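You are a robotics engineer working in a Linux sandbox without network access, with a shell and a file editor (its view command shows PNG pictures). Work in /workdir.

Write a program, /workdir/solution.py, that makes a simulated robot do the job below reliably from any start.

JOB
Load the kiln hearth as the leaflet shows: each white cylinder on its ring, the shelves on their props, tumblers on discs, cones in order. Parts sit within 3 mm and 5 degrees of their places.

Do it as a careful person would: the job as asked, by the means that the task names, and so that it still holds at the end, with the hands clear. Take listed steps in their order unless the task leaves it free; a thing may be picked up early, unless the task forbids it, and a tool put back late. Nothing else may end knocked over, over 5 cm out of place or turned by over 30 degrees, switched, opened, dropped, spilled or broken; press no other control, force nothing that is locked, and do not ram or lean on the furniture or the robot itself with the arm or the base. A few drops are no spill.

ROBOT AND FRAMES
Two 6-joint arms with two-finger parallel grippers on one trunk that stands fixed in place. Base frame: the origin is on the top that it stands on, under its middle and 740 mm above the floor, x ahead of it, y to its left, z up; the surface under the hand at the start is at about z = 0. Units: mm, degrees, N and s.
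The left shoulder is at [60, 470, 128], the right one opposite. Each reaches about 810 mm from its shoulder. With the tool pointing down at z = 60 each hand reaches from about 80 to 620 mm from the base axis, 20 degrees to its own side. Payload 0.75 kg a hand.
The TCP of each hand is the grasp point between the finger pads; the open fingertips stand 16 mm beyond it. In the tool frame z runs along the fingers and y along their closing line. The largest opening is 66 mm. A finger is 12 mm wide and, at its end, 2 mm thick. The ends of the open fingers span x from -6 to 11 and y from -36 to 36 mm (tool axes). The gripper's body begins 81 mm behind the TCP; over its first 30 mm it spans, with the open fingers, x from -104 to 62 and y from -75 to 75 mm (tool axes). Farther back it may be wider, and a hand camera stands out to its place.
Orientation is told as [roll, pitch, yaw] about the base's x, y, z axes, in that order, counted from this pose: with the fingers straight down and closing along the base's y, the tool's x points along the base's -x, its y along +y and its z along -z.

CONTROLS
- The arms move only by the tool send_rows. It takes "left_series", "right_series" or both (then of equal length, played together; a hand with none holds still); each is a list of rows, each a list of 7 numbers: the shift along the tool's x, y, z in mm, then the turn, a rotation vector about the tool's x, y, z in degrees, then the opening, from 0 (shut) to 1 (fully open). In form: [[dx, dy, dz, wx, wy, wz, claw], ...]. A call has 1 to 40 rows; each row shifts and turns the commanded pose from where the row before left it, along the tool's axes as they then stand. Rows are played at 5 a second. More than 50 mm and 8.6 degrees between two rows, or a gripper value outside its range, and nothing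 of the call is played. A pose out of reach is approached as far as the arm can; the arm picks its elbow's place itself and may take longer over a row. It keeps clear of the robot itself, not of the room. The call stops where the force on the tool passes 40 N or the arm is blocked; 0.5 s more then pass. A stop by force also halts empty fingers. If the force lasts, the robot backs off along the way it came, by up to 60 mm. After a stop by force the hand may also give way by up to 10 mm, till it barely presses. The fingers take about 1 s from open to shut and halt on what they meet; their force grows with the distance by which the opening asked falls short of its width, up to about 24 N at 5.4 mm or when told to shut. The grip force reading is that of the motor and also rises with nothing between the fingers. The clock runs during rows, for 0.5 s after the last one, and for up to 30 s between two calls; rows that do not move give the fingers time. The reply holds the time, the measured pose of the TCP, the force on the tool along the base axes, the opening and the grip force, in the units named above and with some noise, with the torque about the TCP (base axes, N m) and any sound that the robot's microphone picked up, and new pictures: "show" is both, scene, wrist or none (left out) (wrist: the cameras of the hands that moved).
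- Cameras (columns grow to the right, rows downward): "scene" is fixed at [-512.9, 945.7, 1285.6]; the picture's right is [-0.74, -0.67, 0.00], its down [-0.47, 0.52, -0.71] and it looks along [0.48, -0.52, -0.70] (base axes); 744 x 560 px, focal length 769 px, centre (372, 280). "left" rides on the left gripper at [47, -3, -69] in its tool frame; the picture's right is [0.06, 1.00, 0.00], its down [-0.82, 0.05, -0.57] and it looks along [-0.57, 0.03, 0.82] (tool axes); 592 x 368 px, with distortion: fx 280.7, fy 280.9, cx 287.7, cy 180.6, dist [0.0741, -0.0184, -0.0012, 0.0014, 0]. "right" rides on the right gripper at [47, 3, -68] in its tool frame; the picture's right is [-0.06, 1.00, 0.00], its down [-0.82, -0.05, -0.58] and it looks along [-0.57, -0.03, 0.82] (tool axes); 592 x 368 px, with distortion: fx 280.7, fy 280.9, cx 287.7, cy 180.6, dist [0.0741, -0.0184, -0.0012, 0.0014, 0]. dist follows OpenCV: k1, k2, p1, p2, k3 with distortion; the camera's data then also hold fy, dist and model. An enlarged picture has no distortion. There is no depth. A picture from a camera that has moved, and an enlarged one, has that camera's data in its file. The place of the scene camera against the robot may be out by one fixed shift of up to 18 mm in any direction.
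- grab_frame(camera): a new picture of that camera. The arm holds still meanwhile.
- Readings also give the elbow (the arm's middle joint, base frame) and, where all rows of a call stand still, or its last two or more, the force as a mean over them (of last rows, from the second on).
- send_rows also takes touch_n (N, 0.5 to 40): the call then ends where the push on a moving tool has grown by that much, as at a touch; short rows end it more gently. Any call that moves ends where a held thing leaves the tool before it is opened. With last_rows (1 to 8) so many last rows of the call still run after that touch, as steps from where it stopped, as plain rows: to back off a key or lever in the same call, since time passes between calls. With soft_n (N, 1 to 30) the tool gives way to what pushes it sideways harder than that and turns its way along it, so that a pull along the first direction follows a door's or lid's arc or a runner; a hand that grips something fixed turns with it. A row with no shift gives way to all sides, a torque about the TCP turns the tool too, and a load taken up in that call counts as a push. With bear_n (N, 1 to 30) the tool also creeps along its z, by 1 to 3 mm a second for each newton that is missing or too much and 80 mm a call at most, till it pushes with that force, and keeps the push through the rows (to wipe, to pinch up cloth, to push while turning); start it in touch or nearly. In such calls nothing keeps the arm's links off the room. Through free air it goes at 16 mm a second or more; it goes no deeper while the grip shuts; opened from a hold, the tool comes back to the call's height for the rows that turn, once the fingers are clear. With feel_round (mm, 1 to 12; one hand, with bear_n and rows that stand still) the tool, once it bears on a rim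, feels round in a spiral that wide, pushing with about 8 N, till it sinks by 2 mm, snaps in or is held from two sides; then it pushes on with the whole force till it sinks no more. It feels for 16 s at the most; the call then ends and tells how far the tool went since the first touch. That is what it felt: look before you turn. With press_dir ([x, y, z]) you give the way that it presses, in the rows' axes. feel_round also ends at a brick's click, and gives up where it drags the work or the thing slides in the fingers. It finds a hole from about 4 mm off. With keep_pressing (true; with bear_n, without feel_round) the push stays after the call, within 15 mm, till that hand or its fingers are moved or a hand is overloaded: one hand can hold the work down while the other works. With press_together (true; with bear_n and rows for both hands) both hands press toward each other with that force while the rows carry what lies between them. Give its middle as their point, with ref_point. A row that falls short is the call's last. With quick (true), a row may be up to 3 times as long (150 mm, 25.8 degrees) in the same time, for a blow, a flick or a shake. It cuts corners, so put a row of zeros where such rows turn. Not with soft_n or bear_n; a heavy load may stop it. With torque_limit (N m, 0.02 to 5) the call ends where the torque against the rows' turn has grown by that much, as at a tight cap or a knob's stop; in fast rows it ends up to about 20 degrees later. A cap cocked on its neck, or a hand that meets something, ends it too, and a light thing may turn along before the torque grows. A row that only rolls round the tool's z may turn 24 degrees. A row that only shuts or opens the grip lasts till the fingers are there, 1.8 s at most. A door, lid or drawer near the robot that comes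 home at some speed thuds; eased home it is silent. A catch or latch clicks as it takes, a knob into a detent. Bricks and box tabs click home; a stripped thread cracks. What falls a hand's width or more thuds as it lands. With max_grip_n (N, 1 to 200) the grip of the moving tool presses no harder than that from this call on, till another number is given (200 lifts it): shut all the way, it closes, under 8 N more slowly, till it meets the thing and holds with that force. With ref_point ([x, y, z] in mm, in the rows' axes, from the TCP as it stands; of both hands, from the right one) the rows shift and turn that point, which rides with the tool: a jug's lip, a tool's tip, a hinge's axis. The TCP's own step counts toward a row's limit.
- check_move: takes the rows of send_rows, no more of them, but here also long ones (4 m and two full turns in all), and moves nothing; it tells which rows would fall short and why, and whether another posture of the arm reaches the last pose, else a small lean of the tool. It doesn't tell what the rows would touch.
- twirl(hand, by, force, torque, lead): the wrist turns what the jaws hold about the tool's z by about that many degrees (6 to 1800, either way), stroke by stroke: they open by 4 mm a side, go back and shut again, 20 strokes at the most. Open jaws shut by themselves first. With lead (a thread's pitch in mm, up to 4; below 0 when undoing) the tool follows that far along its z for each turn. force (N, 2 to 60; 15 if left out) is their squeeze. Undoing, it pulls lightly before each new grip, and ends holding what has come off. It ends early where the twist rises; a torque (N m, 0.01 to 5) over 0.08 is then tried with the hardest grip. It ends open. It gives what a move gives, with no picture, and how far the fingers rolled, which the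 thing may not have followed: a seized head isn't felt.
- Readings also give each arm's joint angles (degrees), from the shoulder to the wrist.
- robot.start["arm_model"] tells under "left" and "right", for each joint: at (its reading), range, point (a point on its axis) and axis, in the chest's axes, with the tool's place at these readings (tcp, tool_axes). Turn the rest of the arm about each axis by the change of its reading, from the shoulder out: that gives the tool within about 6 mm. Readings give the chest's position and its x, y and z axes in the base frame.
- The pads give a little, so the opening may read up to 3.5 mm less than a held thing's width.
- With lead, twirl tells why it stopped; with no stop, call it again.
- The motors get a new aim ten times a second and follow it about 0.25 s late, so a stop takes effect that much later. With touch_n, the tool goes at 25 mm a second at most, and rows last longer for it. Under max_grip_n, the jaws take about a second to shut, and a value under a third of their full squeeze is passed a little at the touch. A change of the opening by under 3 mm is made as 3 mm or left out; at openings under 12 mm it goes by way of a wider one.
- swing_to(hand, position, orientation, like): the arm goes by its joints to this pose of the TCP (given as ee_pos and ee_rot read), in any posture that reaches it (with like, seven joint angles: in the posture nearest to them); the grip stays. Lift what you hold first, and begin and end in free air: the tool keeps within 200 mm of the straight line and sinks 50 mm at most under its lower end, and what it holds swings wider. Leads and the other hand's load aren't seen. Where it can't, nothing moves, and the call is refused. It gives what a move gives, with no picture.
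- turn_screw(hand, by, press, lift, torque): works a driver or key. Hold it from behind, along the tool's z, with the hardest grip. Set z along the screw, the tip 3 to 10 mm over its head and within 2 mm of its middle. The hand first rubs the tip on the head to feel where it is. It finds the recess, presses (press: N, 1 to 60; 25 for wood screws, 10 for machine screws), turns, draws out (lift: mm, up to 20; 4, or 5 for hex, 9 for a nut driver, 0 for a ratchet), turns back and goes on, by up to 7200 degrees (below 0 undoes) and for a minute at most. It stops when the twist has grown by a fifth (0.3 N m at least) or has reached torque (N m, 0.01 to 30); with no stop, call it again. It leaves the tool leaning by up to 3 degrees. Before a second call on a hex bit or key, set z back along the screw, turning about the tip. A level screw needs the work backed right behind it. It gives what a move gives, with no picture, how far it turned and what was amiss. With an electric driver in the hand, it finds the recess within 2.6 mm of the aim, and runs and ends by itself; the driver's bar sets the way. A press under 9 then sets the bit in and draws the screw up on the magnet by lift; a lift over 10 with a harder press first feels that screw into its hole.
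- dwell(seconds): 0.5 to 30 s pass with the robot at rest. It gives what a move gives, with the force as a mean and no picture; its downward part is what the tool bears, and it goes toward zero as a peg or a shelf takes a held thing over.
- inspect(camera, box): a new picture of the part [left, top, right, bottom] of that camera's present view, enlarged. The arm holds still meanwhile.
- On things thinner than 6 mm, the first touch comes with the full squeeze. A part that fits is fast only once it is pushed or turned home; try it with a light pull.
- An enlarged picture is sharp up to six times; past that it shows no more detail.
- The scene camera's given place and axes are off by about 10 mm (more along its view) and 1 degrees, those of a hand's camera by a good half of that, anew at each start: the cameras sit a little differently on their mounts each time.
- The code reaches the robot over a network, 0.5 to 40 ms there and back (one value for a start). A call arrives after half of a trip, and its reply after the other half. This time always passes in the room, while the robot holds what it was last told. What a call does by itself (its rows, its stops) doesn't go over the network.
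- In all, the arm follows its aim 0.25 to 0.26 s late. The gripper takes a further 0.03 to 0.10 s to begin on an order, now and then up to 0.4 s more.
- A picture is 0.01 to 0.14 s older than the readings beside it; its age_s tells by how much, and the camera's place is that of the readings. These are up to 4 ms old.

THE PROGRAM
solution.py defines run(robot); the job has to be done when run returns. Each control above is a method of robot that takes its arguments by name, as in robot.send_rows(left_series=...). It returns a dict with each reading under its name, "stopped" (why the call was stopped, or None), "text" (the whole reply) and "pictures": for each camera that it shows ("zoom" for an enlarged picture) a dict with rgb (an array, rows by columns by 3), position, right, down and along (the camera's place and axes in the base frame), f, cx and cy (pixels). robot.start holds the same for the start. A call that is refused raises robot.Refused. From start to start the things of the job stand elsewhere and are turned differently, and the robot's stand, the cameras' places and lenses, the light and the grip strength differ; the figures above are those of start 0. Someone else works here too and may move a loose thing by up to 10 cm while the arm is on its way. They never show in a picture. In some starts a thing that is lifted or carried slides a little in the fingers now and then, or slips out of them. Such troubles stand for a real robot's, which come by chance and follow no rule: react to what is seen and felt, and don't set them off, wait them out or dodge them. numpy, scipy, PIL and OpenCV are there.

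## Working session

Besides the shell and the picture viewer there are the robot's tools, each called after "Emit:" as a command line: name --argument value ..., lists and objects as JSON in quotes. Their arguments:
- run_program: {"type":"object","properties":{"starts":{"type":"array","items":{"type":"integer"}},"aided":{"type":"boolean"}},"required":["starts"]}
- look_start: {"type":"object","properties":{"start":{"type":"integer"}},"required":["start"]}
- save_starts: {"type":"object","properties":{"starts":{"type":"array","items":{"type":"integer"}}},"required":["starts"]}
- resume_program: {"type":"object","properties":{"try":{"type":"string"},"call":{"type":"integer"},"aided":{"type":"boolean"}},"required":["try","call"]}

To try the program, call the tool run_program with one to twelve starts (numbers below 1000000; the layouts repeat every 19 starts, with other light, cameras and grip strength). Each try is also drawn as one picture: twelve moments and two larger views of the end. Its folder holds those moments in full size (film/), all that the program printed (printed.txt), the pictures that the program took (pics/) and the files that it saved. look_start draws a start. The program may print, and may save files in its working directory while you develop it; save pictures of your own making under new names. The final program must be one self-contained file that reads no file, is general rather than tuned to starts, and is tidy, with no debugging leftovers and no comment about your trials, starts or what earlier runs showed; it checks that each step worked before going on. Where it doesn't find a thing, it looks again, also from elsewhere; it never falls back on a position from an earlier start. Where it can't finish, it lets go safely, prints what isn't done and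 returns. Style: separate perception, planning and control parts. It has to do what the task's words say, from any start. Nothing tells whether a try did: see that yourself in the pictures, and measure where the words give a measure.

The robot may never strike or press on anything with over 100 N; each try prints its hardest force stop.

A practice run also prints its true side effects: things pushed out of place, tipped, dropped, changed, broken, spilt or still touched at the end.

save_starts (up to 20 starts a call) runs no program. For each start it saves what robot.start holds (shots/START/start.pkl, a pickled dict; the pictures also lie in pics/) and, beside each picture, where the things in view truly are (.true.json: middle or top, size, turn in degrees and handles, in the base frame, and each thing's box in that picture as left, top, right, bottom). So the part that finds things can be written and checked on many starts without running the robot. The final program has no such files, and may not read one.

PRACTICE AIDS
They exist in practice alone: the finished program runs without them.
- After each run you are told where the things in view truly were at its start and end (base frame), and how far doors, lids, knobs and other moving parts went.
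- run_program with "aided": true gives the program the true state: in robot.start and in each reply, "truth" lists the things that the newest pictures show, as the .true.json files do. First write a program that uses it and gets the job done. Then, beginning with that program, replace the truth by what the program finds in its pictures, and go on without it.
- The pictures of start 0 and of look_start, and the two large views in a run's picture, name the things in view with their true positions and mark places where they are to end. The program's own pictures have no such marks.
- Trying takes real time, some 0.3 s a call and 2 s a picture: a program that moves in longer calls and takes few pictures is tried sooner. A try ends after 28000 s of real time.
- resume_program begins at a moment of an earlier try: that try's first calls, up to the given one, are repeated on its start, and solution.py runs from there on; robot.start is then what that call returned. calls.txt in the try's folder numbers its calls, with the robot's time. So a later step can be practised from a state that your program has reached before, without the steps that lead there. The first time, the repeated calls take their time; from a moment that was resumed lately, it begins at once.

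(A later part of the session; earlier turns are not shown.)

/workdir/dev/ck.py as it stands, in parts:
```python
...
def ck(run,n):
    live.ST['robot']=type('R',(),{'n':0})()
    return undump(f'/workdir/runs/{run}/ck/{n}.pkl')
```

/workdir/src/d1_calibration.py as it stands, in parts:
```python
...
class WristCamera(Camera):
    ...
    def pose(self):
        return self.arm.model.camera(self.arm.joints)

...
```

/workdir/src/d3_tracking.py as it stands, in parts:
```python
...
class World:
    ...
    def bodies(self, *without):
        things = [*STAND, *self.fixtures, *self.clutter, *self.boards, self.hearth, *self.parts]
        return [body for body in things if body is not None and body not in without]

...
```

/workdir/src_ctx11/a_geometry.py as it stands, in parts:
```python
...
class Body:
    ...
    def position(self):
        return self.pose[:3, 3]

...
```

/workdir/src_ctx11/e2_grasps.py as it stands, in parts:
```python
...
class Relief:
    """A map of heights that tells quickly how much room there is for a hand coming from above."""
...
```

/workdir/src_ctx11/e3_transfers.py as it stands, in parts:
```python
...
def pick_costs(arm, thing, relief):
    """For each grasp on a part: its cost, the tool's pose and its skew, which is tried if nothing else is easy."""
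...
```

```bash
cd /workdir; cat src/b1_robot.py; cat > dev/q1.py <<'EOF'
from ck import *
job=ck('035_start100',737); w=job.world; pl=job.planner
p=[t for t in w.loose if t.kind is PROP][0]
print(p.pose.round(2))
for t in w.loose: 
    if np.linalg.norm(t.position-p.position)<200: print(t.kind.name,t.position.round())
rel=Relief(w.bodies(p))
for arm in job.cell.arms:
    c,t,s=pick_costs(arm,p,rel)
    g=GRASPS[PROP]
    for i in np.argsort(c)[:12]:
        print(arm.hand,round(c[i],1),g.widths[i],g.contacts[i],g.tools[i][:3,2].round(2),s[i])
EOF
python dev/q1.py
```

```text
# ======================================================================================================
# Models: the robot
# ======================================================================================================

SIDES = {"left": 1, "right": -1}
WIDEST = 66.0          # the gripper's largest opening
FINGERTIP = 16.0       # how far the fingertips stand beyond the TCP
PADS = 9.0 * Z         # where the pads usually touch a part, in the tool's frame
WRIST = 200.0          # from the wrist's centre to the TCP
UPPER_ARM, FOREARM, ELBOW_CRANK = np.hypot(60, 300), 300.0, np.degrees(np.arctan2(60, 300))
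JOINT_STEPS = np.array([[0, 0, 0], [0, 0, 0], [60, 0, 300], [200, 0, 0], [100, 0, 0], [105, 0, 0]], float)
JOINT_AXES = (2, 1, 1, 0, 1, 0)
FLANGE = make_pose(turn(Y * 90), X * 95)
USABLE_JOINTS = np.array([[-58, -85, 26, -115, 14, -165], [75.5, 64, 165, 115, 118, 165]], float)
CAMERA_PLACE = np.array([47.0, -2.8, -68.5])   # the left hand's camera in its tool's frame, as drawn
PARKS = np.array([[waist, lean, bend, 0, 105, 0] for lean, bend in ((-45, 115), (-25, 95))
                  for waist in (0, 20, -20, 40)], float)


def shoulder(side):
    return np.array([60.0, 470.0 * side, 128.0])


def axis_turns(axis, angles):
    """Poses that turn about a coordinate axis."""
    i, j = (axis + 1) % 3, (axis + 2) % 3
    poses = np.tile(np.eye(4), (*np.shape(angles), 1, 1))
    poses[..., i, i] = poses[..., j, j] = np.cos(np.radians(angles))
    poses[..., j, i] = np.sin(np.radians(angles))
    poses[..., i, j] = -poses[..., j, i]
    return poses


def joint_signs(side):
    return np.array([-side, 1, 1, -side, 1, -side])


def link_frames(side, joints):
    """The poses of the six links and of the tool, for one or many rows of joint angles."""
    angles = joints * joint_signs(side) - [0, 0, 90, 0, 0, 0]
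    frames = [make_pose(position=shoulder(side))]
    for index, (axis, step) in enumerate(zip(JOINT_AXES, JOINT_STEPS)):
        link = axis_turns(axis, angles[..., index])
        link[..., :3, 3] = step
        frames.append(frames[-1] @ link)
    return np.stack([*frames[1:], frames[-1] @ FLANGE], axis=-3)


def solve_joints(side, tools):
    """The joint angles, elbow up and wrist bent down, for one or many tool poses; NaN where out of reach."""
    x, y, z = np.moveaxis(tools[..., :3, 3] - WRIST * tools[..., :3, 2] - shoulder(side), -1, 0)
    cosine = (x * x + y * y + z * z - UPPER_ARM ** 2 - FOREARM ** 2) / (2 * UPPER_ARM * FOREARM)
    bend = np.arccos(np.where(np.abs(cosine) < 1, cosine, np.nan))
    lean = np.arctan2(np.hypot(x, y), z) - np.arctan2(FOREARM * np.sin(bend), UPPER_ARM + FOREARM * cosine)
    waist, lean, bend = np.degrees([np.arctan2(y, x), lean, bend])
    forearm = axis_turns(2, waist) @ axis_turns(1, lean + bend - 90)
    wrist = np.swapaxes(forearm[..., :3, :3], -1, -2) @ tools[..., :3, :3] @ FLANGE[:3, :3].T
    twist, pitch, roll = np.degrees([np.arctan2(wrist[..., 1, 0], -wrist[..., 2, 0]),
                                     np.arccos(np.clip(wrist[..., 0, 0], -1, 1)),
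                                     np.arctan2(wrist[..., 0, 1], wrist[..., 0, 2])])
    return np.stack([waist, lean - ELBOW_CRANK, bend + ELBOW_CRANK, twist, pitch, roll], -1) * joint_signs(side)


def joint_room(joints):
    """The least angle that any joint has left within its usable range; negative outside of it."""
    room = np.minimum(joints - USABLE_JOINTS[0], USABLE_JOINTS[1] - joints).min(-1)
    return np.nan_to_num(room, nan=-90.0)


class ArmModel:
    """Where an arm's tool and camera truly are, given the angles that its motors read.

    The errors are: six joint offsets, six joint sags, the base's twist and the camera mount's twist.
    """

    SPREAD = np.array([3] * 6 + [0.01, 0.5, 0.5, 0.5, 0.5, 0.01] + [4, 4, 3, 0.5, 0.5, 0.5] + [5] * 3 + [0.7] * 3)

    def __init__(self, side, mount, errors=np.zeros(24)):
        self.side, self.given_mount, self.errors = side, mount, errors
        self.base = motion(errors[12:18], shoulder(side) * [1, 1, 0])
        self.mount = mount @ motion(errors[18:], np.zeros(3))

    def moved(self, shift):
        """The same model with a correction in the base frame."""
        model = copy.copy(self)
        model.base = shift @ self.base
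        return model

    def offsets(self, joints):
        frames = link_frames(self.side, joints)
        axes = np.stack([frames[..., i, :3, axis] for i, axis in enumerate(JOINT_AXES)], -2)
        weight = frames[..., 6:, :3, 3] - 110 * frames[..., 6:, :3, 2]
        levers = cross(weight - frames[..., :6, :3, 3], -Z)
        return self.errors[:6] + self.errors[6:12] * dot(axes, levers) * joint_signs(self.side) / 400

    def frames(self, joints):
        return self.base @ link_frames(self.side, joints + self.offsets(joints))

    def tool(self, joints):
        return self.frames(joints)[..., 6, :, :]

    def camera(self, joints):
        return self.tool(joints) @ self.mount

    def rough_joints(self, tools):
        return solve_joints(self.side, inverse(self.base) @ tools) - self.errors[:6]

    def joints(self, tools):
        true = solve_joints(self.side, inverse(self.base) @ tools)
        return true - self.offsets(true - self.offsets(true))


def solids_shape(*solids):
    shape = Shape()
    shape.solids = list(solids)
    return shape


def finger_section(z, x_from, x_to, inner, outer):
    return [[x, y, z] for x in (x_from, x_to) for y in (inner, outer)]


FINGER = solids_shape(
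    Solid(finger_section(16, -3, 6, 0, 2.5) + finger_section(-8, -14, 17, 1, 13)),
    Solid(finger_section(-8, -14, 17, 1, 13) + finger_section(-50, -34, 38, 3, 31)),
    block((-36, -8, -81), (40, 31, -50)))
OTHER_FINGER = solids_shape(*(Solid(solid.corners * [1, -1, 1]) for solid in FINGER.solids))
PALM = solids_shape(block((-42, -76, -112), (42, 76, -80)), block((38, -16, -92), (66, 16, -60)),
                    block((-106, -26, -158), (-40, 26, -100)), block((-45, -32, -170), (30, 32, -110)))
LINKS = {1: solids_shape(block((-24, -36, 110), (24, 36, 325)), block((0, -48, 272), (88, 48, 328))),
         2: solids_shape(block((-25, -48, -24), (70, 48, 24)), block((70, -24, -20), (205, 24, 20))),
         3: solids_shape(block((-5, -40, -26), (125, 40, 26))),
         4: solids_shape(block((-20, -36, -30), (75, 36, 62)))}
PEDESTAL = solids_shape(Solid(np.vstack([at_height(polygon(112, 16), z) for z in (0, 22)])),
                        Solid(np.vstack([at_height(polygon(78, 16), z) for z in (0, 82)])),
                        Solid(np.vstack([at_height(polygon(60, 12), z) for z in (0, 170)])),
                        block((-200, -55, 0), (0, 55, 72)))
MAST = solids_shape(Solid(np.vstack([at_height(polygon(48, 16), z) for z in (0, 40)])),
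                    Solid(np.vstack([at_height(polygon(38, 12), z) for z in (0, 110)])),
                    Solid(np.vstack([at_height(polygon(26, 8), 80), at_height(polygon(26, 8, -160), 520)])),
                    block((-190, -70, 500), (-40, 70, 780)))
STAND = [Body(PEDESTAL, make_pose(position=shoulder(side) * [1, 1, 0])) for side in SIDES.values()]
STAND.append(Body(MAST, np.eye(4)))
GUARD = solids_shape(*(Solid(np.vstack([at_height(polygon(radius, 16), z) for z in (0, top)]))
                       for radius, top in ((112, 80), (92, 200))))
GUARDS = [Body(GUARD, body.pose) for body in STAND[:2]]   # the arms refuse to take a hand nearer to a shoulder


def finger_bodies(tool, opening):
    return [Body(FINGER, tool @ make_pose(position=Y * opening / 2)),
            Body(OTHER_FINGER, tool @ make_pose(position=-Y * opening / 2))]


def arm_bodies(frames, opening):
    """An arm's links, palm and fingers."""
    links = [Body(shape, frames[..., index, :, :]) for index, shape in LINKS.items()]
    return [*links, Body(PALM, frames[..., 6, :, :]), *finger_bodies(frames[..., 6, :, :], opening)]
[[  0.    -0.99   0.15 185.27]
 [ -0.     0.15   0.99 482.27]
 [ -1.    -0.    -0.    27.22]
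 [  0.     0.     0.     1.  ]]
prop [185. 482.  27.]
left inf 26.0 [ 0.  0. 24.] [ 0.  0. -1.] 0
left inf 26.0 [ 0.  0. 24.] [-0.17  0.   -0.98] 0
left inf 26.0 [ 0.  0. 24.] [-0.34  0.   -0.94] 0
left inf 26.0 [ 0.  0. 24.] [-0.5   0.   -0.87] 0
left inf 26.0 [ 0.  0. 24.] [-0.64  0.   -0.77] 0
left inf 26.0 [ 0.  0. 24.] [-0.77  0.   -0.64] 0
left inf 26.0 [ 0.  0. 24.] [-0.87  0.   -0.5 ] 0
left inf 26.0 [ 0.  0. 24.] [-0.94  0.   -0.34] 0
left inf 26.0 [ 0.  0. 24.] [-0.98  0.   -0.17] 0
left inf 26.0 [ 0.  0. 24.] [-1.  0. -0.] 0
left inf 26.0 [ 0.  0. 24.] [-0.98  0.    0.17] 0
left inf 26.0 [ 0.  0. 24.] [-0.94  0.    0.34] 0
right inf 26.0 [ 0.  0. 24.] [ 0.  0. -1.] 0
right inf 26.0 [ 0.  0. 24.] [-0.17  0.   -0.98] 0
right inf 26.0 [ 0.  0. 24.] [-0.34  0.   -0.94] 0
right inf 26.0 [ 0.  0. 24.] [-0.5   0.   -0.87] 0
right inf 26.0 [ 0.  0. 24.] [-0.64  0.   -0.77] 0
right inf 26.0 [ 0.  0. 24.] [-0.77  0.   -0.64] 0
right inf 26.0 [ 0.  0. 24.] [-0.87  0.   -0.5 ] 0
right inf 26.0 [ 0.  0. 24.] [-0.94  0.   -0.34] 0
right inf 26.0 [ 0.  0. 24.] [-0.98  0.   -0.17] 0
right inf 26.0 [ 0.  0. 24.] [-1.  0. -0.] 0
right inf 26.0 [ 0.  0. 24.] [-0.98  0.    0.17] 0
right inf 26.0 [ 0.  0. 24.] [-0.94  0.    0.34] 0
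```

```bash
cd /workdir; ls dev; cat layouts.txt | cut -c1-200
```

```text
__pycache__
build.py
c1.py
cal.pkl
ck.py
ed.py
ev.sh
f1.py
f2.py
f3.py
full_stub.py
getviews.py
k1.py
kin.py
lib.py
live.py
m1.py
m2.py
m3.py
m4.py
mont.py
o1.py
p1.py
p2.py
plaq.py
plot.py
q1.py
q2.py
q3.py
q4.py
q5.py
q6.py
q7.py
r1.py
r2.py
r3.py
rec.py
replay.py
s1.py
s2.py
show.py
st1.py
sum.py
t.py
t1.py
t2.py
t2_.py
t3.py
t4.py
tile.py
tile2.py
truth.py
v1.py
v2.py
v3.py
v4.py
v5.py
v6.py
v7.py
v8.py
w1.py
w2.py
w3.py
w4.py
w5.py
w6.py
w7.py
w8.py
w9.py
x_wedge.py
x_wedge2.py
z1.py
z2.py
z3.py
z4.py
z5.py
z6.py
z7.py
z8.py
z9.py
== 0 [-512.9  945.7 1285.6] [282.9, 213.7, 315.4] [340.8, -96.5, 228.4] [0.0, -0.2, 127.8]
   cone plaque [148.0, -322.0, 7.0] [100.0, 30.0, 14.0] 53.0 0 [0.0, 14.0] 
   dipped tumbler [382.0, -262.0, 35.0] [42.0, 42.0, 52.0] -90.0 0 [9.0, 61.0] 
   dipped tumbler [503.0, -371.0, 35.0] [42.0, 42.0, 52.0] -103.0 0 [9.0, 61.0] 
   firing disc [307.0, -148.0, 13.0] [52.0, 52.0, 8.0] -86.0 0 [9.0, 17.0] 
   firing disc [380.0, -141.0, 13.0] [52.0, 52.0, 8.0] -106.0 0 [9.0, 17.0] 
   kiln hearth [354.0, 47.0, 23.0] [254.0, 210.0, 46.0] -89.0 0 [0.0, 46.0] 
   kiln shelf [372.0, 325.0, 22.0] [226.0, 58.0, 10.0] -90.0 0 [17.0, 27.0] 
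   kiln shelf [462.0, 325.0, 22.0] [226.0, 58.0, 10.0] -90.0 0 [17.0, 27.0] 
   medium porcelain cylinder [199.0, -461.0, 27.0] [46.0, 46.0, 54.0] 112.0 0 [0.0, 54.0] 
   narrow porcelain cylinder [415.0, -370.0, 39.0] [36.0, 36.0, 60.0] 114.0 0 [9.0, 69.0] 
   shelf prop [215.0, 125.0, 38.0] [26.0, 54.0, 75.0] -172.0 0 [0.0, 75.0] 
   shelf prop [250.0, 415.0, 22.0] [26.0, 54.0, 75.0] -114.0 90 [9.0, 35.0] 
   shelf prop [272.0, 323.0, 22.0] [26.0, 54.0, 75.0] 153.0 90 [9.0, 35.0] 
   shelf prop [298.0, 231.0, 47.0] [26.0, 54.0, 75.0] -95.0 0 [9.0, 84.0] 
   wide porcelain cylinder [465.0, -180.0, 33.0] [56.0, 56.0, 48.0] -90.0 0 [9.0, 57.0] 
   witness cone [95.0, -178.0, 30.0] [18.0, 16.0, 60.0] -40.0 0 [0.0, 60.0] 
== 1 [-475.3  708.1 1546.7] [290.2, 1.8, 227.2] [274.7, -315.8, 331.1] [-0.1, 0.0, 128.0]
   cone plaque [253.0, -347.0, 16.0] [100.0, 30.0, 14.0] -66.0 0 [9.0, 23.0] 
   dipped tumbler [332.0, -412.0, 35.0] [42.0, 42.0, 52.0] -90.0 0 [9.0, 61.0] 
   dipped tumbler [344.0, -351.0, 35.0] [42.0, 42.0, 52.0] -169.0 0 [9.0, 61.0] 
   firing disc [62.0, -321.0, 4.0] [52.0, 52.0, 8.0] -156.0 0 [0.0, 8.0] 
   firing disc [501.0, -464.0, 4.0] [52.0, 52.0, 8.0] 176.0 0 [0.0, 8.0] 
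   kiln hearth [280.0, -113.0, 23.0] [254.0, 210.0, 46.0] -93.0 0 [0.0, 46.0] 
   kiln shelf [322.0, 175.0, 22.0] [226.0, 58.0, 10.0] -90.0 0 [17.0, 27.0] 
   kiln shelf [412.0, 175.0, 22.0] [226.0, 58.0, 10.0] -90.0 0 [17.0, 27.0] 
   medium porcelain cylinder [592.0, -568.0, 27.0] [46.0, 46.0, 54.0] 4.0 0 [0.0, 54.0] 
   shelf prop [94.0, 255.0, 38.0] [26.0, 54.0, 75.0] 10.0 0 [0.0, 75.0] 
   shelf prop [102.0, 160.0, 38.0] [26.0, 54.0, 75.0] -15.0 0 [0.0, 75.0] 
   shelf prop [181.0, 171.0, 47.0] [26.0, 54.0, 75.0] -72.0 0 [9.0, 84.0] 
   shelf prop [249.0, 270.0, 47.0] [26.0, 54.0, 75.0] -126.0 0 [9.0, 84.0] 
   wide porcelain cylinder [255.0, -451.0, 33.0] [56.0, 56.0, 48.0] 5.0 0 [9.0, 57.0] 
   witness cone [361.0, -587.0, 2.0] [18.0, 16.0, 60.0] -175.0 93 [-11.0, 16.0] 
   witness cone [454.0, -611.0, 30.0] [18.0, 16.0, 60.0] -170.0 0 [0.0, 60.0] 
== 2 [-522.2  762.  1437.4] [326.5, 138.2, 253.3] [330.4, -129.2, 267.6] [-0.0, -0.1, 128.0]
   cone plaque [147.0, -184.0, 7.0] [100.0, 30.0, 14.0] -130.0 0 [0.0, 14.0] 
   dipped tumbler [382.0, -262.0, 35.0] [42.0, 42.0, 52.0] -90.0 0 [9.0, 61.0] 
   dipped tumbler [392.0, -182.0, 35.0] [42.0, 42.0, 52.0] -49.0 0 [9.0, 61.0] 
   firing disc [260.0, -435.0, 4.0] [52.0, 52.0, 8.0] -120.0 0 [0.0, 8.0] 
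   firing disc [305.0, -177.0, 13.0] [52.0, 52.0, 8.0] -90.0 0 [9.0, 17.0] 
   kiln hearth [357.0, 36.0, 23.0] [254.0, 210.0, 46.0] -92.0 0 [0.0, 46.0] 
   kiln shelf [372.0, 325.0, 22.0] [226.0, 58.0, 10.0] -90.0 0 [17.0, 27.0] 
   kiln shelf [462.0, 325.0, 22.0] [226.0, 58.0, 10.0] -90.0 0 [17.0, 27.0] 
   medium porcelain cylinder [425.0, -347.0, 36.0] [46.0, 46.0, 54.0] -169.0 0 [9.0, 63.0] 
   narrow porcelain cylinder [583.0, -307.0, 30.0] [36.0, 36.0, 60.0] -55.0 0 [0.0, 60.0] 
   shelf prop [168.0, 314.0, 38.0] [26.0, 54.0, 75.0] -113.0 0 [0.0, 75.0] 
   shelf prop [199.0, 129.0, 38.0] [26.0, 54.0, 75.0] -17.0 0 [0.0, 75.0] 
   shelf prop [200.0, 349.0, 38.0] [26.0, 54.0, 75.0] -180.0 0 [0.0, 75.0] 
   shelf prop [272.0, 274.0, 47.0] [26.0, 54.0, 75.0] 83.0 0 [9.0, 84.0] 
   wide porcelain cylinder [312.0, -257.0, 33.0] [56.0, 56.0, 48.0] -157.0 0 [9.0, 57.0] 
   witness cone [150.0, -314.0, 30.0] [18.0, 16.0, 60.0] 62.0 0 [0.0, 60.0] 
== 3 [-159.2  566.7 1245.3] [349.2, 60.6, 227.4] [352.3, -225.5, 229.7] [-0.1, -0.1, 127.9]
   cone plaque [452.0, -238.0, 16.0] [100.0, 30.0, 14.0] 179.0 0 [9.0, 23.0] 
   dipped tumbler [382.0, -362.0, 35.0] [42.0, 42.0, 52.0] -90.0 0 [9.0, 61.0] 
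   dipped tumbler [440.0, -303.0, 35.0] [42.0, 42.0, 52.0] 103.0 0 [9.0, 61.0] 
   firing disc [111.0, -288.0, 4.0] [52.0, 52.0, 8.0] 86.0 0 [0.0, 8.0] 
   firing disc [578.0, -458.0, 4.0] [52.0, 52.0, 8.0] 50.0 0 [0.0, 8.0] 
   kiln hearth [351.0, -69.0, 23.0] [254.0, 210.0, 46.0] -89.0 0 [0.0, 46.0] 
   kiln shelf [372.0, 225.0, 22.0] [226.0, 58.0, 10.0] -90.0 0 [17.0, 27.0] 
   kiln shelf [462.0, 225.0, 22.0] [226.0, 58.0, 10.0] -90.0 0 [17.0, 27.0] 
   medium porcelain cylinder [675.0, -423.0, 27.0] [46.0, 46.0, 54.0] 66.0 0 [0.0, 54.0] 
   narrow porcelain cylinder [295.0, -410.0, 39.0] [36.0, 36.0, 60.0] -151.0 0 [9.0, 69.0] 
   shelf prop [151.0, 283.0, 38.0] [26.0, 54.0, 75.0] -152.0 0 [0.0, 75.0] 
   shelf prop [161.0, 20.0, 38.0] [26.0, 54.0, 75.0] -53.0 0 [0.0, 75.0] 
   shelf prop [174.0, 215.0, 38.0] [26.0, 54.0, 75.0] 98.0 0 [0.0, 75.0] 
   shelf prop [290.0, 74.0, 40.0] [26.0, 54.0, 75.0] -85.0 28 [0.0, 80.0] 
   wide porcelain cylinder [246.0, -523.0, 25.0] [56.0, 56.0, 48.0] 122.0 2 [0.0, 50.0] 
   witness cone [393.0, -451.0, 39.0] [18.0, 16.0, 60.0] -5.0 0 [9.0, 69.0] 
== 4 [ -57.5  761.4 1111.3] [346.3, 74.7, 227.8] [395.8, -469.9, 223.3] [0.0, 0.0, 128.0]
   cone plaque [184.0, -313.0, 13.0] [100.0, 30.0, 14.0] 18.0 6 [0.0, 25.0] 
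   dipped tumbler [382.0, -362.0, 35.0] [42.0, 42.0, 52.0] -90.0 0 [9.0, 61.0] 
   dipped tumbler [587.0, -384.0, 26.0] [42.0, 42.0, 52.0] -134.0 0 [0.0, 52.0] 
   firing disc [431.0, -269.0, 13.0] [52.0, 52.0, 8.0] -13.0 0 [9.0, 17.0] 
   firing disc [565.0, -517.0, 4.0] [52.0, 52.0, 8.0] -91.0 0 [0.0, 8.0] 
   kiln hearth [342.0, -73.0, 23.0] [254.0, 210.0, 46.0] -101.0 0 [0.0, 46.0] 
   kiln shelf [372.0, 225.0, 22.0] [226.0, 58.0, 10.0] -90.0 0 [17.0, 27.0] 
   kiln shelf [462.0, 225.0, 22.0] [226.0, 58.0, 10.0] -90.0 0 [17.0, 27.0] 
   medium porcelain cylinder [393.0, -442.0, 36.0] [46.0, 46.0, 54.0] 123.0 0 [9.0, 63.0] 
   narrow porcelain cylinder [334.0, -538.0, 30.0] [36.0, 36.0, 60.0] 108.0 0 [0.0, 60.0] 
   shelf prop [166.0, 364.0, 38.0] [26.0, 54.0, 75.0] 23.0 0 [0.0, 75.0] 
   shelf prop [169.0, 213.0, 38.0] [26.0, 54.0, 75.0] -56.0 0 [0.0, 75.0] 
   shelf prop [581.0, 296.0, 38.0] [26.0, 54.0, 75.0] 32.0 0 [0.0, 75.0] 
   wide porcelain cylinder [421.0, -643.0, 24.0] [56.0, 56.0, 48.0] -109.0 0 [0.0, 48.0] 
   witness cone [177.0, -419.0, 30.0] [18.0, 16.0, 60.0] 89.0 0 [0.0, 60.0] 
   witness cone [191.0, -365.0, 30.0] [18.0, 16.0, 60.0] -29.0 0 [0.0, 60.0] 
== 5 [  37.1  235.8 1078.1] [332.9, 122.4, 267.7] [329.1, -131.2, 228.8] [-0.0, 0.1, 127.9]
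   cone plaque [96.0, -194.0, 7.0] [100.0, 30.0, 14.0] -119.0 0 [0.0, 14.0] 
   dipped tumbler [382.0, -262.0, 35.0] [42.0, 42.0, 52.0] -90.0 0 [9.0, 61.0] 
   dipped tumbler [567.0, -250.0, 26.0] [42.0, 42.0, 52.0] -62.0 0 [0.0, 52.0] 
   firing disc [288.0, -216.0, 13.0] [52.0, 52.0, 8.0] 31.0 0 [9.0, 17.0] 
   firing disc [442.0, -352.0, 13.0] [52.0, 52.0, 8.0] 57.0 0 [9.0, 17.0] 
   kiln hearth [340.0, 27.0, 23.0] [254.0, 210.0, 46.0] -92.0 0 [0.0, 46.0] 
   kiln shelf [372.0, 325.0, 22.0] [226.0, 58.0, 10.0] -90.0 0 [17.0, 27.0] 
   kiln shelf [462.0, 325.0, 22.0] [226.0, 58.0, 10.0] -90.0 0 [17.0, 27.0] 
   medium porcelain cylinder [638.0, -259.0, 27.0] [46.0, 46.0, 54.0] -88.0 0 [0.0, 54.0] 
   narrow porcelain cylinder [163.0, -167.0, 18.0] [36.0, 36.0, 60.0] 88.0 90 [-4.0, 39.0] 
   shelf prop [168.0, 243.0, 13.0] [26.0, 54.0, 75.0] -117.0 90 [0.0, 26.0] 
   shelf prop [198.0, 537.0, 38.0] [26.0, 54.0, 75.0] 162.0 0 [0.0, 75.0] 
   shelf prop [272.0, 420.0, 47.0] [26.0, 54.0, 75.0] 76.0 0 [9.0, 84.0] 
   shelf prop [298.0, 225.0, 47.0] [26.0, 54.0, 75.0] 4.0 0 [9.0, 84.0] 
   wide porcelain cylinder [390.0, -154.0, 33.0] [56.0, 56.0, 48.0] 0.0 0 [9.0, 57.0] 
   witness cone [411.0, -207.0, 39.0] [18.0, 16.0, 60.0] 145.0 0 [9.0, 69.0] 
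== 6 [ -66.1  184.6 1395.4] [294.5, 196.7, 279.2] [350.2, -53.5, 227.4] [-0.1, 0.1, 128.0]
   cone plaque [500.0, -482.0, 7.0] [100.0, 30.0, 14.0] -28.0 0 [0.0, 14.0] 
   dipped tumbler [382.0, -262.0, 35.0] [42.0, 42.0, 52.0] -90.0 0 [9.0, 61.0] 
   dipped tumbler [459.0, -318.0, 35.0] [42.0, 42.0, 52.0] -92.0 0 [9.0, 61.0] 
   firing disc [288.0, -196.0, 13.0] [52.0, 52.0, 8.0] -90.0 0 [9.0, 17.0] 
   firing disc [429.0, -150.0, 13.0] [52.0, 52.0, 8.0] -43.0 0 [9.0, 17.0] 
   kiln hearth [354.0, 44.0, 23.0] [254.0, 210.0, 46.0] -87.0 0 [0.0, 46.0] 
   kiln shelf [372.0, 325.0, 22.0] [226.0, 58.0, 10.0] -90.0 0 [17.0, 27.0] 
   kiln shelf [462.0, 325.0, 22.0] [226.0, 58.0, 10.0] -90.0 0 [17.0, 27.0] 
   medium porcelain cylinder [290.0, -350.0, 36.0] [46.0, 46.0, 54.0] -3.0 0 [9.0, 63.0] 
   narrow porcelain cylinder [634.0, -299.0, 30.0] [36.0, 36.0, 60.0] 93.0 0 [0.0, 60.0] 
   shelf prop [160.0, 278.0, 38.0] [26.0, 54.0, 75.0] 140.0 0 [0.0, 75.0] 
   shelf prop [177.0, 163.0, 38.0] [26.0, 54.0, 75.0] -87.0 0 [0.0, 75.0] 
   shelf prop [220.0, 424.0, 47.0] [26.0, 54.0, 75.0] -172.0 0 [9.0, 84.0] 
   shelf prop [670.0, 405.0, 38.0] [26.0, 54.0, 75.0] 99.0 0 [0.0, 75.0] 
   wide porcelain cylinder [368.0, -363.0, 33.0] [56.0, 56.0, 48.0] -122.0 0 [9.0, 57.0] 
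   witness cone [574.0, -313.0, 30.0] [18.0, 16.0, 60.0] 2.0 0 [0.0, 60.0] 
== 7 [-104.5  325.5  992.9] [289.0, 26.8, 227.8] [360.7, -334.2, 230.1] [-0.1, -0.1, 128.0]
   cone plaque [242.0, -287.0, 16.0] [100.0, 30.0, 14.0] -90.0 0 [9.0, 23.0] 
   dipped tumbler [382.0, -362.0, 35.0] [42.0, 42.0, 52.0] -90.0 0 [9.0, 61.0] 
   dipped tumbler [386.0, -578.0, 26.0] [42.0, 42.0, 52.0] -178.0 0 [0.0, 52.0] 
   firing disc [305.0, -277.0, 13.0] [52.0, 52.0, 8.0] -90.0 0 [9.0, 17.0] 
   firing disc [306.0, -499.0, 12.0] [52.0, 52.0, 8.0] -76.0 19 [-2.0, 26.0] 
   kiln hearth [355.0, -70.0, 23.0] [254.0, 210.0, 46.0] -90.0 0 [0.0, 46.0] 
   kiln shelf [372.0, 225.0, 22.0] [226.0, 58.0, 10.0] -90.0 0 [17.0, 27.0] 
   kiln shelf [462.0, 225.0, 22.0] [226.0, 58.0, 10.0] -90.0 0 [17.0, 27.0] 
   medium porcelain cylinder [372.0, -298.0, 36.0] [46.0, 46.0, 54.0] 89.0 0 [9.0, 63.0] 
   narrow porcelain cylinder [479.0, -431.0, 39.0] [36.0, 36.0, 60.0] -69.0 0 [9.0, 69.0] 
   shelf prop [136.0, 301.0, 38.0] [26.0, 54.0, 75.0] -54.0 0 [0.0, 75.0] 
   shelf prop [166.0, 202.0, 38.0] [26.0, 54.0, 75.0] 55.0 0 [0.0, 75.0] 
   shelf prop [198.0, 40.0, 38.0] [26.0, 54.0, 75.0] -113.0 0 [0.0, 75.0] 
   shelf prop [250.0, 106.0, 47.0] [26.0, 54.0, 75.0] -59.0 0 [9.0, 84.0] 
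   wide porcelain cylinder [451.0, -316.0, 33.0] [56.0, 56.0, 48.0] -160.0 0 [9.0, 57.0] 
   witness cone [101.0, -260.0, 30.0] [18.0, 16.0, 60.0] -148.0 0 [0.0, 60.0] 
== 8 [-391.   932.  1394.4] [319.7, 153.0, 228.7] [336.2, -112.7, 227.9] [0.1, -0.0, 127.9]
   cone plaque [227.0, -508.0, 7.0] [100.0, 30.0, 14.0] -95.0 0 [0.0, 14.0] 
   dipped tumbler [382.0, -262.0, 35.0] [42.0, 42.0, 52.0] -90.0 0 [9.0, 61.0] 
   dipped tumbler [413.0, -152.0, 35.0] [42.0, 42.0, 52.0] 58.0 0 [9.0, 61.0] 
   firing disc [287.0, -343.0, 13.0] [52.0, 52.0, 8.0] -56.0 0 [9.0, 17.0] 
   firing disc [600.0, -263.0, 4.0] [52.0, 52.0, 8.0] 39.0 0 [0.0, 8.0] 
   kiln hearth [340.0, 35.0, 23.0] [254.0, 210.0, 46.0] -83.0 0 [0.0, 46.0] 
   kiln shelf [372.0, 325.0, 22.0] [226.0, 58.0, 10.0] -90.0 0 [17.0, 27.0] 
   kiln shelf [462.0, 325.0, 22.0] [226.0, 58.0, 10.0] -90.0 0 [17.0, 27.0] 
   medium porcelain cylinder [574.0, -344.0, 27.0] [46.0, 46.0, 54.0] 8.0 0 [0.0, 54.0] 
   narrow porcelain cylinder [350.0, -451.0, 30.0] [36.0, 36.0, 60.0] -74.0 0 [0.0, 60.0] 
   shelf prop [174.0, 188.0, 38.0] [26.0, 54.0, 75.0] -178.0 0 [0.0, 75.0] 
   shelf prop [241.0, 437.0, 47.0] [26.0, 54.0, 75.0] -30.0 0 [9.0, 84.0] 
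   shelf prop [265.0, 302.0, 47.0] [26.0, 54.0, 75.0] 127.0 0 [9.0, 84.0] 
   shelf prop [646.0, 315.0, 38.0] [26.0, 54.0, 75.0] -113.0 0 [0.0, 75.0] 
   wide porcelain cylinder [450.0, -230.0, 33.0] [56.0, 56.0, 48.0] 83.0 0 [9.0, 57.0] 
   witness cone [227.0, -207.0, 39.0] [18.0, 16.0, 60.0] 91.0 0 [9.0, 69.0] 
== 9 [ -27.1 -579.9  947.4] [283.0, 66.0, 280.4] [325.1, -263.8, 297.5] [-0.3, 0.1, 128.1]
   cone plaque [250.0, -579.0, 7.0] [100.0, 30.0, 14.0] 156.0 0 [0.0, 14.0] 
   dipped tumbler [382.0, -362.0, 35.0] [42.0, 42.0, 52.0] -90.0 0 [9.0, 61.0] 
   dipped tumbler [563.0, -334.0, 26.0] [42.0, 42.0, 52.0] -41.0 0 [0.0, 52.0] 
   firing disc [113.0, -300.0, 4.0] [52.0, 52.0, 8.0] -39.0 0 [0.0, 8.0] 
   firing disc [305.0, -362.0, 13.0] [52.0, 52.0, 8.0] -90.0 0 [9.0, 17.0] 
   kiln hearth [338.0, -56.0, 23.0] [254.0, 210.0, 46.0] -93.0 0 [0.0, 46.0] 
   kiln shelf [372.0, 225.0, 22.0] [226.0, 58.0, 10.0] -90.0 0 [17.0, 27.0] 
   kiln shelf [462.0, 225.0, 22.0] [226.0, 58.0, 10.0] -90.0 0 [17.0, 27.0] 
   medium porcelain cylinder [301.0, -288.0, 36.0] [46.0, 46.0, 54.0] 24.0 0 [9.0, 63.0] 
   narrow porcelain cylinder [447.0, -311.0, 39.0] [36.0, 36.0, 60.0] -59.0 0 [9.0, 69.0] 
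   shelf prop [157.0, 323.0, 38.0] [26.0, 54.0, 75.0] 31.0 0 [0.0, 75.0] 
   shelf prop [169.0, 61.0, 38.0] [26.0, 54.0, 75.0] -34.0 0 [0.0, 75.0] 
   shelf prop [272.0, 137.0, 47.0] [26.0, 54.0, 75.0] -69.0 0 [9.0, 84.0] 
   shelf prop [296.0, 266.0, 47.0] [26.0, 54.0, 75.0] -155.0 0 [9.0, 84.0] 
   wide porcelain cylinder [370.0, -521.0, 29.0] [56.0, 56.0, 48.0] 91.0 11 [0.0, 57.0] 
   witness cone [459.0, -461.0, 39.0] [18.0, 16.0, 60.0] 24.0 0 [9.0, 69.0] 
== 10 [ -69.9 -428.5  985.8] [345.9, 235.5, 229.5] [396.0, -469.9, 225.1] [-0.0, -0.2, 128.1]
   cone plaque [242.0, -137.0, 16.0] [100.0, 30.0, 14.0] -90.0 0 [9.0, 23.0] 
   dipped tumbler [382.0, -212.0, 35.0] [42.0, 42.0, 52.0] -90.0 0 [9.0, 61.0] 
   dipped tumbler [456.0, -211.0, 35.0] [42.0, 42.0, 52.0] -26.0 0 [9.0, 61.0] 
   firing disc [99.0, -184.0, 4.0] [52.0, 52.0, 8.0] 47.0 0 [0.0, 8.0] 
   firing disc [252.0, -385.0, 4.0] [52.0, 52.0, 8.0] -86.0 0 [0.0, 8.0] 
   kiln hearth [343.0, 90.0, 23.0] [254.0, 210.0, 46.0] -92.0 0 [0.0, 46.0] 
   kiln shelf [372.0, 375.0, 22.0] [226.0, 58.0, 10.0] -90.0 0 [17.0, 27.0] 
   kiln shelf [462.0, 375.0, 22.0] [226.0, 58.0, 10.0] -90.0 0 [17.0, 27.0] 
   medium porcelain cylinder [174.0, -356.0, 27.0] [46.0, 46.0, 54.0] 143.0 0 [0.0, 54.0] 
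   narrow porcelain cylinder [300.0, -294.0, 39.0] [36.0, 36.0, 60.0] -6.0 0 [9.0, 69.0] 
   shelf prop [142.0, 357.0, 38.0] [26.0, 54.0, 75.0] 80.0 0 [0.0, 75.0] 
   shelf prop [200.0, 126.0, 38.0] [26.0, 54.0, 75.0] 173.0 0 [0.0, 75.0] 
   shelf prop [239.0, 598.0, 38.0] [26.0, 54.0, 75.0] -9.0 0 [0.0, 75.0] 
   shelf prop [296.0, 253.0, 47.0] [26.0, 54.0, 75.0] -86.0 0 [9.0, 84.0] 
   wide porcelain cylinder [414.0, -390.0, 24.0] [56.0, 56.0, 48.0] -5.0 0 [0.0, 48.0] 
   witness cone [367.0, -59.0, 27.0] [18.0, 16.0, 60.0] -176.0 42 [0.0, 55.0] 
== 11 [-507.   781.  1412.6] [289.0, 26.6, 227.8] [274.3, -224.6, 323.6] [0.1, -0.0, 127.9]
   cone plaque [319.0, -451.0, 16.0] [100.0, 30.0, 14.0] 106.0 0 [9.0, 23.0] 
   dipped tumbler [358.0, -363.0, 35.0] [42.0, 42.0, 52.0] -91.0 0 [9.0, 61.0] 
   dipped tumbler [360.0, -278.0, 35.0] [42.0, 42.0, 52.0] -91.0 0 [9.0, 61.0] 
   firing disc [283.0, -276.0, 13.0] [52.0, 52.0, 8.0] -91.0 0 [9.0, 17.0] 
   firing disc [389.0, -495.0, 13.0] [52.0, 52.0, 8.0] -174.0 0 [9.0, 17.0] 
   kiln hearth [345.0, -85.0, 23.0] [254.0, 210.0, 46.0] -92.0 0 [0.0, 46.0] 
   kiln shelf [372.0, 225.0, 22.0] [226.0, 58.0, 10.0] -90.0 0 [17.0, 27.0] 
   kiln shelf [462.0, 225.0, 22.0] [226.0, 58.0, 10.0] -90.0 0 [17.0, 27.0] 
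   medium porcelain cylinder [500.0, -426.0, 32.0] [46.0, 46.0, 54.0] -171.0 15 [-1.0, 64.0] 
   narrow porcelain cylinder [201.0, -290.0, 39.0] [36.0, 36.0, 60.0] -112.0 0 [9.0, 69.0] 
   shelf prop [165.0, 296.0, 38.0] [26.0, 54.0, 75.0] -163.0 0 [0.0, 75.0] 
   shelf prop [241.0, 189.0, 47.0] [26.0, 54.0, 75.0] 28.0 0 [9.0, 84.0] 
   shelf prop [249.0, 106.0, 47.0] [26.0, 54.0, 75.0] -128.0 0 [9.0, 84.0] 
   shelf prop [291.0, 279.0, 47.0] [26.0, 54.0, 75.0] -81.0 0 [9.0, 84.0] 
   wide porcelain cylinder [443.0, -282.0, 33.0] [56.0, 56.0, 48.0] -91.0 0 [9.0, 57.0] 
   witness cone [242.0, -356.0, 39.0] [18.0, 16.0, 60.0] -97.0 0 [9.0, 69.0] 
== 12 [-258.   835.2 1115.9] [304.4, 181.4, 298.6] [397.1, -469.5, 294.2] [0.0, 0.1, 127.9]
   cone plaque [92.0, -244.0, 7.0] [100.0, 30.0, 14.0] -83.0 0 [0.0, 14.0] 
   dipped tumbler [196.0, -249.0, 30.0] [42.0, 42.0, 52.0] 104.0 17 [-2.0, 63.0] 
   dipped tumbler [382.0, -262.0, 35.0] [42.0, 42.0, 52.0] -90.0 0 [9.0, 61.0] 
   firing disc [283.0, -189.0, 13.0] [52.0, 52.0, 8.0] -9.0 0 [9.0, 17.0] 
   firing disc [524.0, -260.0, 9.0] [52.0, 52.0, 8.0] -96.0 12 [-1.0, 19.0] 
   kiln hearth [341.0, 12.0, 23.0] [254.0, 210.0, 46.0] -91.0 0 [0.0, 46.0] 
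   kiln shelf [372.0, 325.0, 22.0] [226.0, 58.0, 10.0] -90.0 0 [17.0, 27.0] 
   kiln shelf [462.0, 325.0, 22.0] [226.0, 58.0, 10.0] -90.0 0 [17.0, 27.0] 
   medium porcelain cylinder [443.0, -238.0, 36.0] [46.0, 46.0, 54.0] 168.0 0 [9.0, 63.0] 
   narrow porcelain cylinder [405.0, -358.0, 39.0] [36.0, 36.0, 60.0] -171.0 0 [9.0, 69.0] 
   shelf prop [165.0, 154.0, 38.0] [26.0, 54.0, 75.0] 52.0 0 [0.0, 75.0] 
   shelf prop [263.0, 452.0, 47.0] [26.0, 54.0, 75.0] -45.0 0 [9.0, 84.0] 
   shelf prop [281.0, 296.0, 47.0] [26.0, 54.0, 75.0] 73.0 0 [9.0, 84.0] 
   wide porcelain cylinder [562.0, -410.0, 24.0] [56.0, 56.0, 48.0] 110.0 0 [0.0, 48.0] 
   witness cone [170.0, -175.0, 2.0] [18.0, 16.0, 60.0] 103.0 93 [-11.0, 16.0] 
   witness cone [475.0, -315.0, 39.0] [18.0, 16.0, 60.0] -159.0 0 [9.0, 69.0] 
== 13 [-497.9  872.1 1317. ] [282.5, 67.0, 270.4] [356.1, -219.6, 229.8] [0.0, 0.2, 128.0]
   cone plaque [200.0, -306.0, 13.0] [100.0, 30.0, 14.0] -65.0 10 [0.0, 27.0] 
   dipped tumbler [382.0, -362.0, 35.0] [42.0, 42.0, 52.0] -90.0 0 [9.0, 61.0] 
   dipped tumbler [625.0, -351.0, 26.0] [42.0, 42.0, 52.0] -3.0 0 [0.0, 52.0] 
   firing disc [315.0, -338.0, 13.0] [52.0, 52.0, 8.0] 81.0 0 [9.0, 17.0] 
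   firing disc [501.0, -583.0, 4.0] [52.0, 52.0, 8.0] -155.0 0 [0.0, 8.0] 
   kiln hearth [357.0, -67.0, 23.0] [254.0, 210.0, 46.0] -84.0 0 [0.0, 46.0] 
   kiln shelf [372.0, 225.0, 22.0] [226.0, 58.0, 10.0] -90.0 0 [17.0, 27.0] 
   kiln shelf [462.0, 225.0, 22.0] [226.0, 58.0, 10.0] -90.0 0 [17.0, 27.0] 
   medium porcelain cylinder [283.0, -568.0, 27.0] [46.0, 46.0, 54.0] -97.0 0 [0.0, 54.0] 
   narrow porcelain cylinder [298.0, -469.0, 39.0] [36.0, 36.0, 60.0] 37.0 0 [9.0, 69.0] 
   shelf prop [163.0, 355.0, 38.0] [26.0, 54.0, 75.0] 111.0 0 [0.0, 75.0] 
   shelf prop [178.0, 176.0, 38.0] [26.0, 54.0, 75.0] -135.0 0 [0.0, 75.0] 
   shelf prop [300.0, 207.0, 47.0] [26.0, 54.0, 75.0] -30.0 0 [9.0, 84.0] 
   shelf prop [309.0, 335.0, 47.0] [26.0, 54.0, 75.0] -15.0 0 [9.0, 84.0] 
   wide porcelain cylinder [601.0, -494.0, 24.0] [56.0, 56.0, 48.0] -56.0 0 [0.0, 48.0] 
   witness cone [84.0, -278.0, 30.0] [18.0, 16.0, 60.0] -49.0 0 [0.0, 60.0] 
== 14 [-366.6  779.9 1524.4] [334.2, 118.2, 264.6] [317.1, -157.7, 253.4] [0.0, -0.2, 127.9]
   cone plaque [185.0, -328.0, 12.0] [100.0, 30.0, 14.0] 114.0 8 [0.0, 24.0] 
   dipped tumbler [382.0, -262.0, 35.0] [42.0, 42.0, 52.0] -90.0 0 [9.0, 61.0] 
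   dipped tumbler [382.0, -177.0, 35.0] [42.0, 42.0, 52.0] -90.0 0 [9.0, 61.0] 
   firing disc [369.0, -421.0, 4.0] [52.0, 52.0, 8.0] 74.0 0 [0.0, 8.0] 
   firing disc [463.0, -274.0, 13.0] [52.0, 52.0, 8.0] 86.0 0 [9.0, 17.0] 
   kiln hearth [354.0, 37.0, 23.0] [254.0, 210.0, 46.0] -90.0 0 [0.0, 46.0] 
   kiln shelf [372.0, 325.0, 22.0] [226.0, 58.0, 10.0] -90.0 0 [17.0, 27.0] 
   kiln shelf [462.0, 325.0, 22.0] [226.0, 58.0, 10.0] -90.0 0 [17.0, 27.0] 
   medium porcelain cylinder [465.0, -350.0, 36.0] [46.0, 46.0, 54.0] -90.0 0 [9.0, 63.0] 
   shelf prop [159.0, 196.0, 38.0] [26.0, 54.0, 75.0] 100.0 0 [0.0, 75.0] 
   shelf prop [183.0, 375.0, 38.0] [26.0, 54.0, 75.0] -77.0 0 [0.0, 75.0] 
   shelf prop [200.0, 269.0, 44.0] [26.0, 54.0, 75.0] 116.0 16 [0.0, 88.0] 
   shelf prop [290.0, 351.0, 47.0] [26.0, 54.0, 75.0] 174.0 0 [9.0, 84.0] 
   wide porcelain cylinder [314.0, -266.0, 33.0] [56.0, 56.0, 48.0] -77.0 0 [9.0, 57.0] 
   witness cone [88.0, -187.0, 30.0] [18.0, 16.0, 60.0] 152.0 0 [0.0, 60.0] 
   witness cone [410.0, -329.0, 39.0] [18.0, 16.0, 60.0] 115.0 0 [9.0, 69.0] 
== 15 [-128.  -529.4  894.2] [331.3, 125.5, 228.3] [362.3, -209.4, 229.1] [0.1, 0.0, 128.0]
   cone plaque [303.0, -292.0, 16.0] [100.0, 30.0, 14.0] -90.0 0 [9.0, 23.0] 
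   dipped tumbler [283.0, -152.0, 35.0] [42.0, 42.0, 52.0] 57.0 0 [9.0, 61.0] 
   dipped tumbler [382.0, -262.0, 35.0] [42.0, 42.0, 52.0] -90.0 0 [9.0, 61.0] 
   firing disc [81.0, -189.0, 4.0] [52.0, 52.0, 8.0] 58.0 0 [0.0, 8.0] 
   firing disc [521.0, -482.0, 4.0] [52.0, 52.0, 8.0] 0.0 0 [0.0, 8.0] 
   kiln hearth [325.0, 43.0, 23.0] [254.0, 210.0, 46.0] -90.0 0 [0.0, 46.0] 
   kiln shelf [372.0, 325.0, 22.0] [226.0, 58.0, 10.0] -90.0 0 [17.0, 27.0] 
   kiln shelf [462.0, 325.0, 22.0] [226.0, 58.0, 10.0] -90.0 0 [17.0, 27.0] 
   medium porcelain cylinder [421.0, -337.0, 36.0] [46.0, 46.0, 54.0] 114.0 0 [9.0, 63.0] 
   narrow porcelain cylinder [633.0, -401.0, 30.0] [36.0, 36.0, 60.0] 141.0 0 [0.0, 60.0] 
   shelf prop [159.0, 281.0, 38.0] [26.0, 54.0, 75.0] -17.0 0 [0.0, 75.0] 
   shelf prop [227.0, 517.0, 38.0] [26.0, 54.0, 75.0] -48.0 0 [0.0, 75.0] 
   shelf prop [262.0, 255.0, 47.0] [26.0, 54.0, 75.0] 39.0 0 [9.0, 84.0] 
   shelf prop [293.0, 446.0, 47.0] [26.0, 54.0, 75.0] -63.0 0 [9.0, 84.0] 
   wide porcelain cylinder [641.0, -291.0, 24.0] [56.0, 56.0, 48.0] 166.0 0 [0.0, 48.0] 
   witness cone [346.0, -389.0, 39.0] [18.0, 16.0, 60.0] 58.0 0 [9.0, 69.0] 
== 16 [ -65.2   -6.1 1435.9] [331.0, 126.0, 228.2] [322.3, -147.0, 263.7] [0.2, 0.0, 127.8]
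   cone plaque [254.0, -215.0, 16.0] [100.0, 30.0, 14.0] 86.0 0 [9.0, 23.0] 
   dipped tumbler [337.0, -194.0, 35.0] [42.0, 42.0, 52.0] -7.0 0 [9.0, 61.0] 
   dipped tumbler [382.0, -262.0, 35.0] [42.0, 42.0, 52.0] -90.0 0 [9.0, 61.0] 
   firing disc [94.0, -190.0, 4.0] [52.0, 52.0, 8.0] 135.0 0 [0.0, 8.0] 
   firing disc [309.0, -464.0, 4.0] [52.0, 52.0, 8.0] 116.0 0 [0.0, 8.0] 
   kiln hearth [356.0, 36.0, 23.0] [254.0, 210.0, 46.0] -87.0 0 [0.0, 46.0] 
   kiln shelf [372.0, 325.0, 22.0] [226.0, 58.0, 10.0] -90.0 0 [17.0, 27.0] 
   kiln shelf [462.0, 325.0, 22.0] [226.0, 58.0, 10.0] -90.0 0 [17.0, 27.0] 
   medium porcelain cylinder [434.0, -411.0, 32.0] [46.0, 46.0, 54.0] -85.0 18 [-1.0, 66.0] 
   narrow porcelain cylinder [503.0, -350.0, 39.0] [36.0, 36.0, 60.0] -57.0 0 [9.0, 69.0] 
   shelf prop [161.0, 336.0, 38.0] [26.0, 54.0, 75.0] 56.0 0 [0.0, 75.0] 
   shelf prop [205.0, 129.0, 38.0] [26.0, 54.0, 75.0] 17.0 0 [0.0, 75.0] 
   shelf prop [251.0, 340.0, 47.0] [26.0, 54.0, 75.0] 52.0 0 [9.0, 84.0] 
   shelf prop [293.0, 250.0, 47.0] [26.0, 54.0, 75.0] -142.0 0 [9.0, 84.0] 
   wide porcelain cylinder [490.0, -256.0, 33.0] [56.0, 56.0, 48.0] 48.0 0 [9.0, 57.0] 
   witness cone [191.0, -466.0, 30.0] [18.0, 16.0, 60.0] -169.0 0 [0.0, 60.0] 
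== 17 [-371.1 1205.1 1060.4] [289.5, 21.1, 227.7] [293.2, -198.7, 285.2] [-0.2, 0.2, 127.9]
   cone plaque [268.0, -266.0, 16.0] [100.0, 30.0, 14.0] 116.0 0 [9.0, 23.0] 
   dipped tumbler [192.0, -389.0, 30.0] [42.0, 42.0, 52.0] 172.0 14 [-1.0, 61.0] 
   dipped tumbler [382.0, -362.0, 35.0] [42.0, 42.0, 52.0] -90.0 0 [9.0, 61.0] 
   firing disc [440.0, -272.0, 13.0] [52.0, 52.0, 8.0] -155.0 0 [9.0, 17.0] 
   kiln hearth [367.0, -66.0, 23.0] [254.0, 210.0, 46.0] -93.0 0 [0.0, 46.0] 
   kiln shelf [372.0, 225.0, 22.0] [226.0, 58.0, 10.0] -90.0 0 [17.0, 27.0] 
   kiln shelf [462.0, 225.0, 22.0] [226.0, 58.0, 10.0] -90.0 0 [17.0, 27.0] 
   medium porcelain cylinder [220.0, -557.0, 27.0] [46.0, 46.0, 54.0] 178.0 0 [0.0, 54.0] 
   narrow porcelain cylinder [447.0, -560.0, 30.0] [36.0, 36.0, 60.0] -48.0 0 [0.0, 60.0] 
   shelf prop [155.0, 307.0, 38.0] [26.0, 54.0, 75.0] 151.0 0 [0.0, 75.0] 
   shelf prop [163.0, 69.0, 38.0] [26.0, 54.0, 75.0] -32.0 0 [0.0, 75.0] 
   shelf prop [291.0, 233.0, 47.0] [26.0, 54.0, 75.0] 117.0 0 [9.0, 84.0] 
   shelf prop [300.0, 156.0, 47.0] [26.0, 54.0, 75.0] 27.0 0 [9.0, 84.0] 
   wide porcelain cylinder [114.0, -281.0, 24.0] [56.0, 56.0, 48.0] 116.0 0 [0.0, 48.0] 
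   witness cone [413.0, -482.0, 39.0] [18.0, 16.0, 60.0] -177.0 0 [9.0, 69.0] 
   witness cone [586.0, -333.0, 30.0] [18.0, 16.0, 60.0] -45.0 0 [0.0, 60.0] 
== 18 [-851.1 1063.4 1097.6] [331.6, 125.3, 228.2] [311.2, -170.0, 266.2] [0.0, -0.0, 127.8]
   cone plaque [360.0, -477.0, 7.0] [100.0, 30.0, 14.0] 118.0 0 [0.0, 14.0] 
   dipped tumbler [382.0, -262.0, 35.0] [42.0, 42.0, 52.0] -90.0 0 [9.0, 61.0] 
   dipped tumbler [464.0, -259.0, 35.0] [42.0, 42.0, 52.0] 118.0 0 [9.0, 61.0] 
   firing disc [76.0, -253.0, 4.0] [52.0, 52.0, 8.0] -136.0 0 [0.0, 8.0] 
   firing disc [263.0, -415.0, 9.0] [52.0, 52.0, 8.0] -165.0 12 [-1.0, 19.0] 
   kiln hearth [361.0, 38.0, 23.0] [254.0, 210.0, 46.0] -88.0 0 [0.0, 46.0] 
   kiln shelf [372.0, 325.0, 22.0] [226.0, 58.0, 10.0] -90.0 0 [17.0, 27.0] 
   kiln shelf [462.0, 325.0, 22.0] [226.0, 58.0, 10.0] -90.0 0 [17.0, 27.0] 
   medium porcelain cylinder [254.0, -141.0, 36.0] [46.0, 46.0, 54.0] -117.0 0 [9.0, 63.0] 
   narrow porcelain cylinder [178.0, -205.0, 30.0] [36.0, 36.0, 60.0] -2.0 0 [0.0, 60.0] 
   shelf prop [171.0, 288.0, 38.0] [26.0, 54.0, 75.0] -133.0 0 [0.0, 75.0] 
   shelf prop [239.0, 539.0, 38.0] [26.0, 54.0, 75.0] -16.0 0 [0.0, 75.0] 
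   shelf prop [278.0, 210.0, 47.0] [26.0, 54.0, 75.0] 117.0 0 [9.0, 84.0] 
   shelf prop [288.0, 403.0, 47.0] [26.0, 54.0, 75.0] 37.0 0 [9.0, 84.0] 
   wide porcelain cylinder [469.0, -156.0, 33.0] [56.0, 56.0, 48.0] -18.0 0 [9.0, 57.0] 
   witness cone [507.0, -461.0, 30.0] [18.0, 16.0, 60.0] -139.0 0 [0.0, 60.0] 
```

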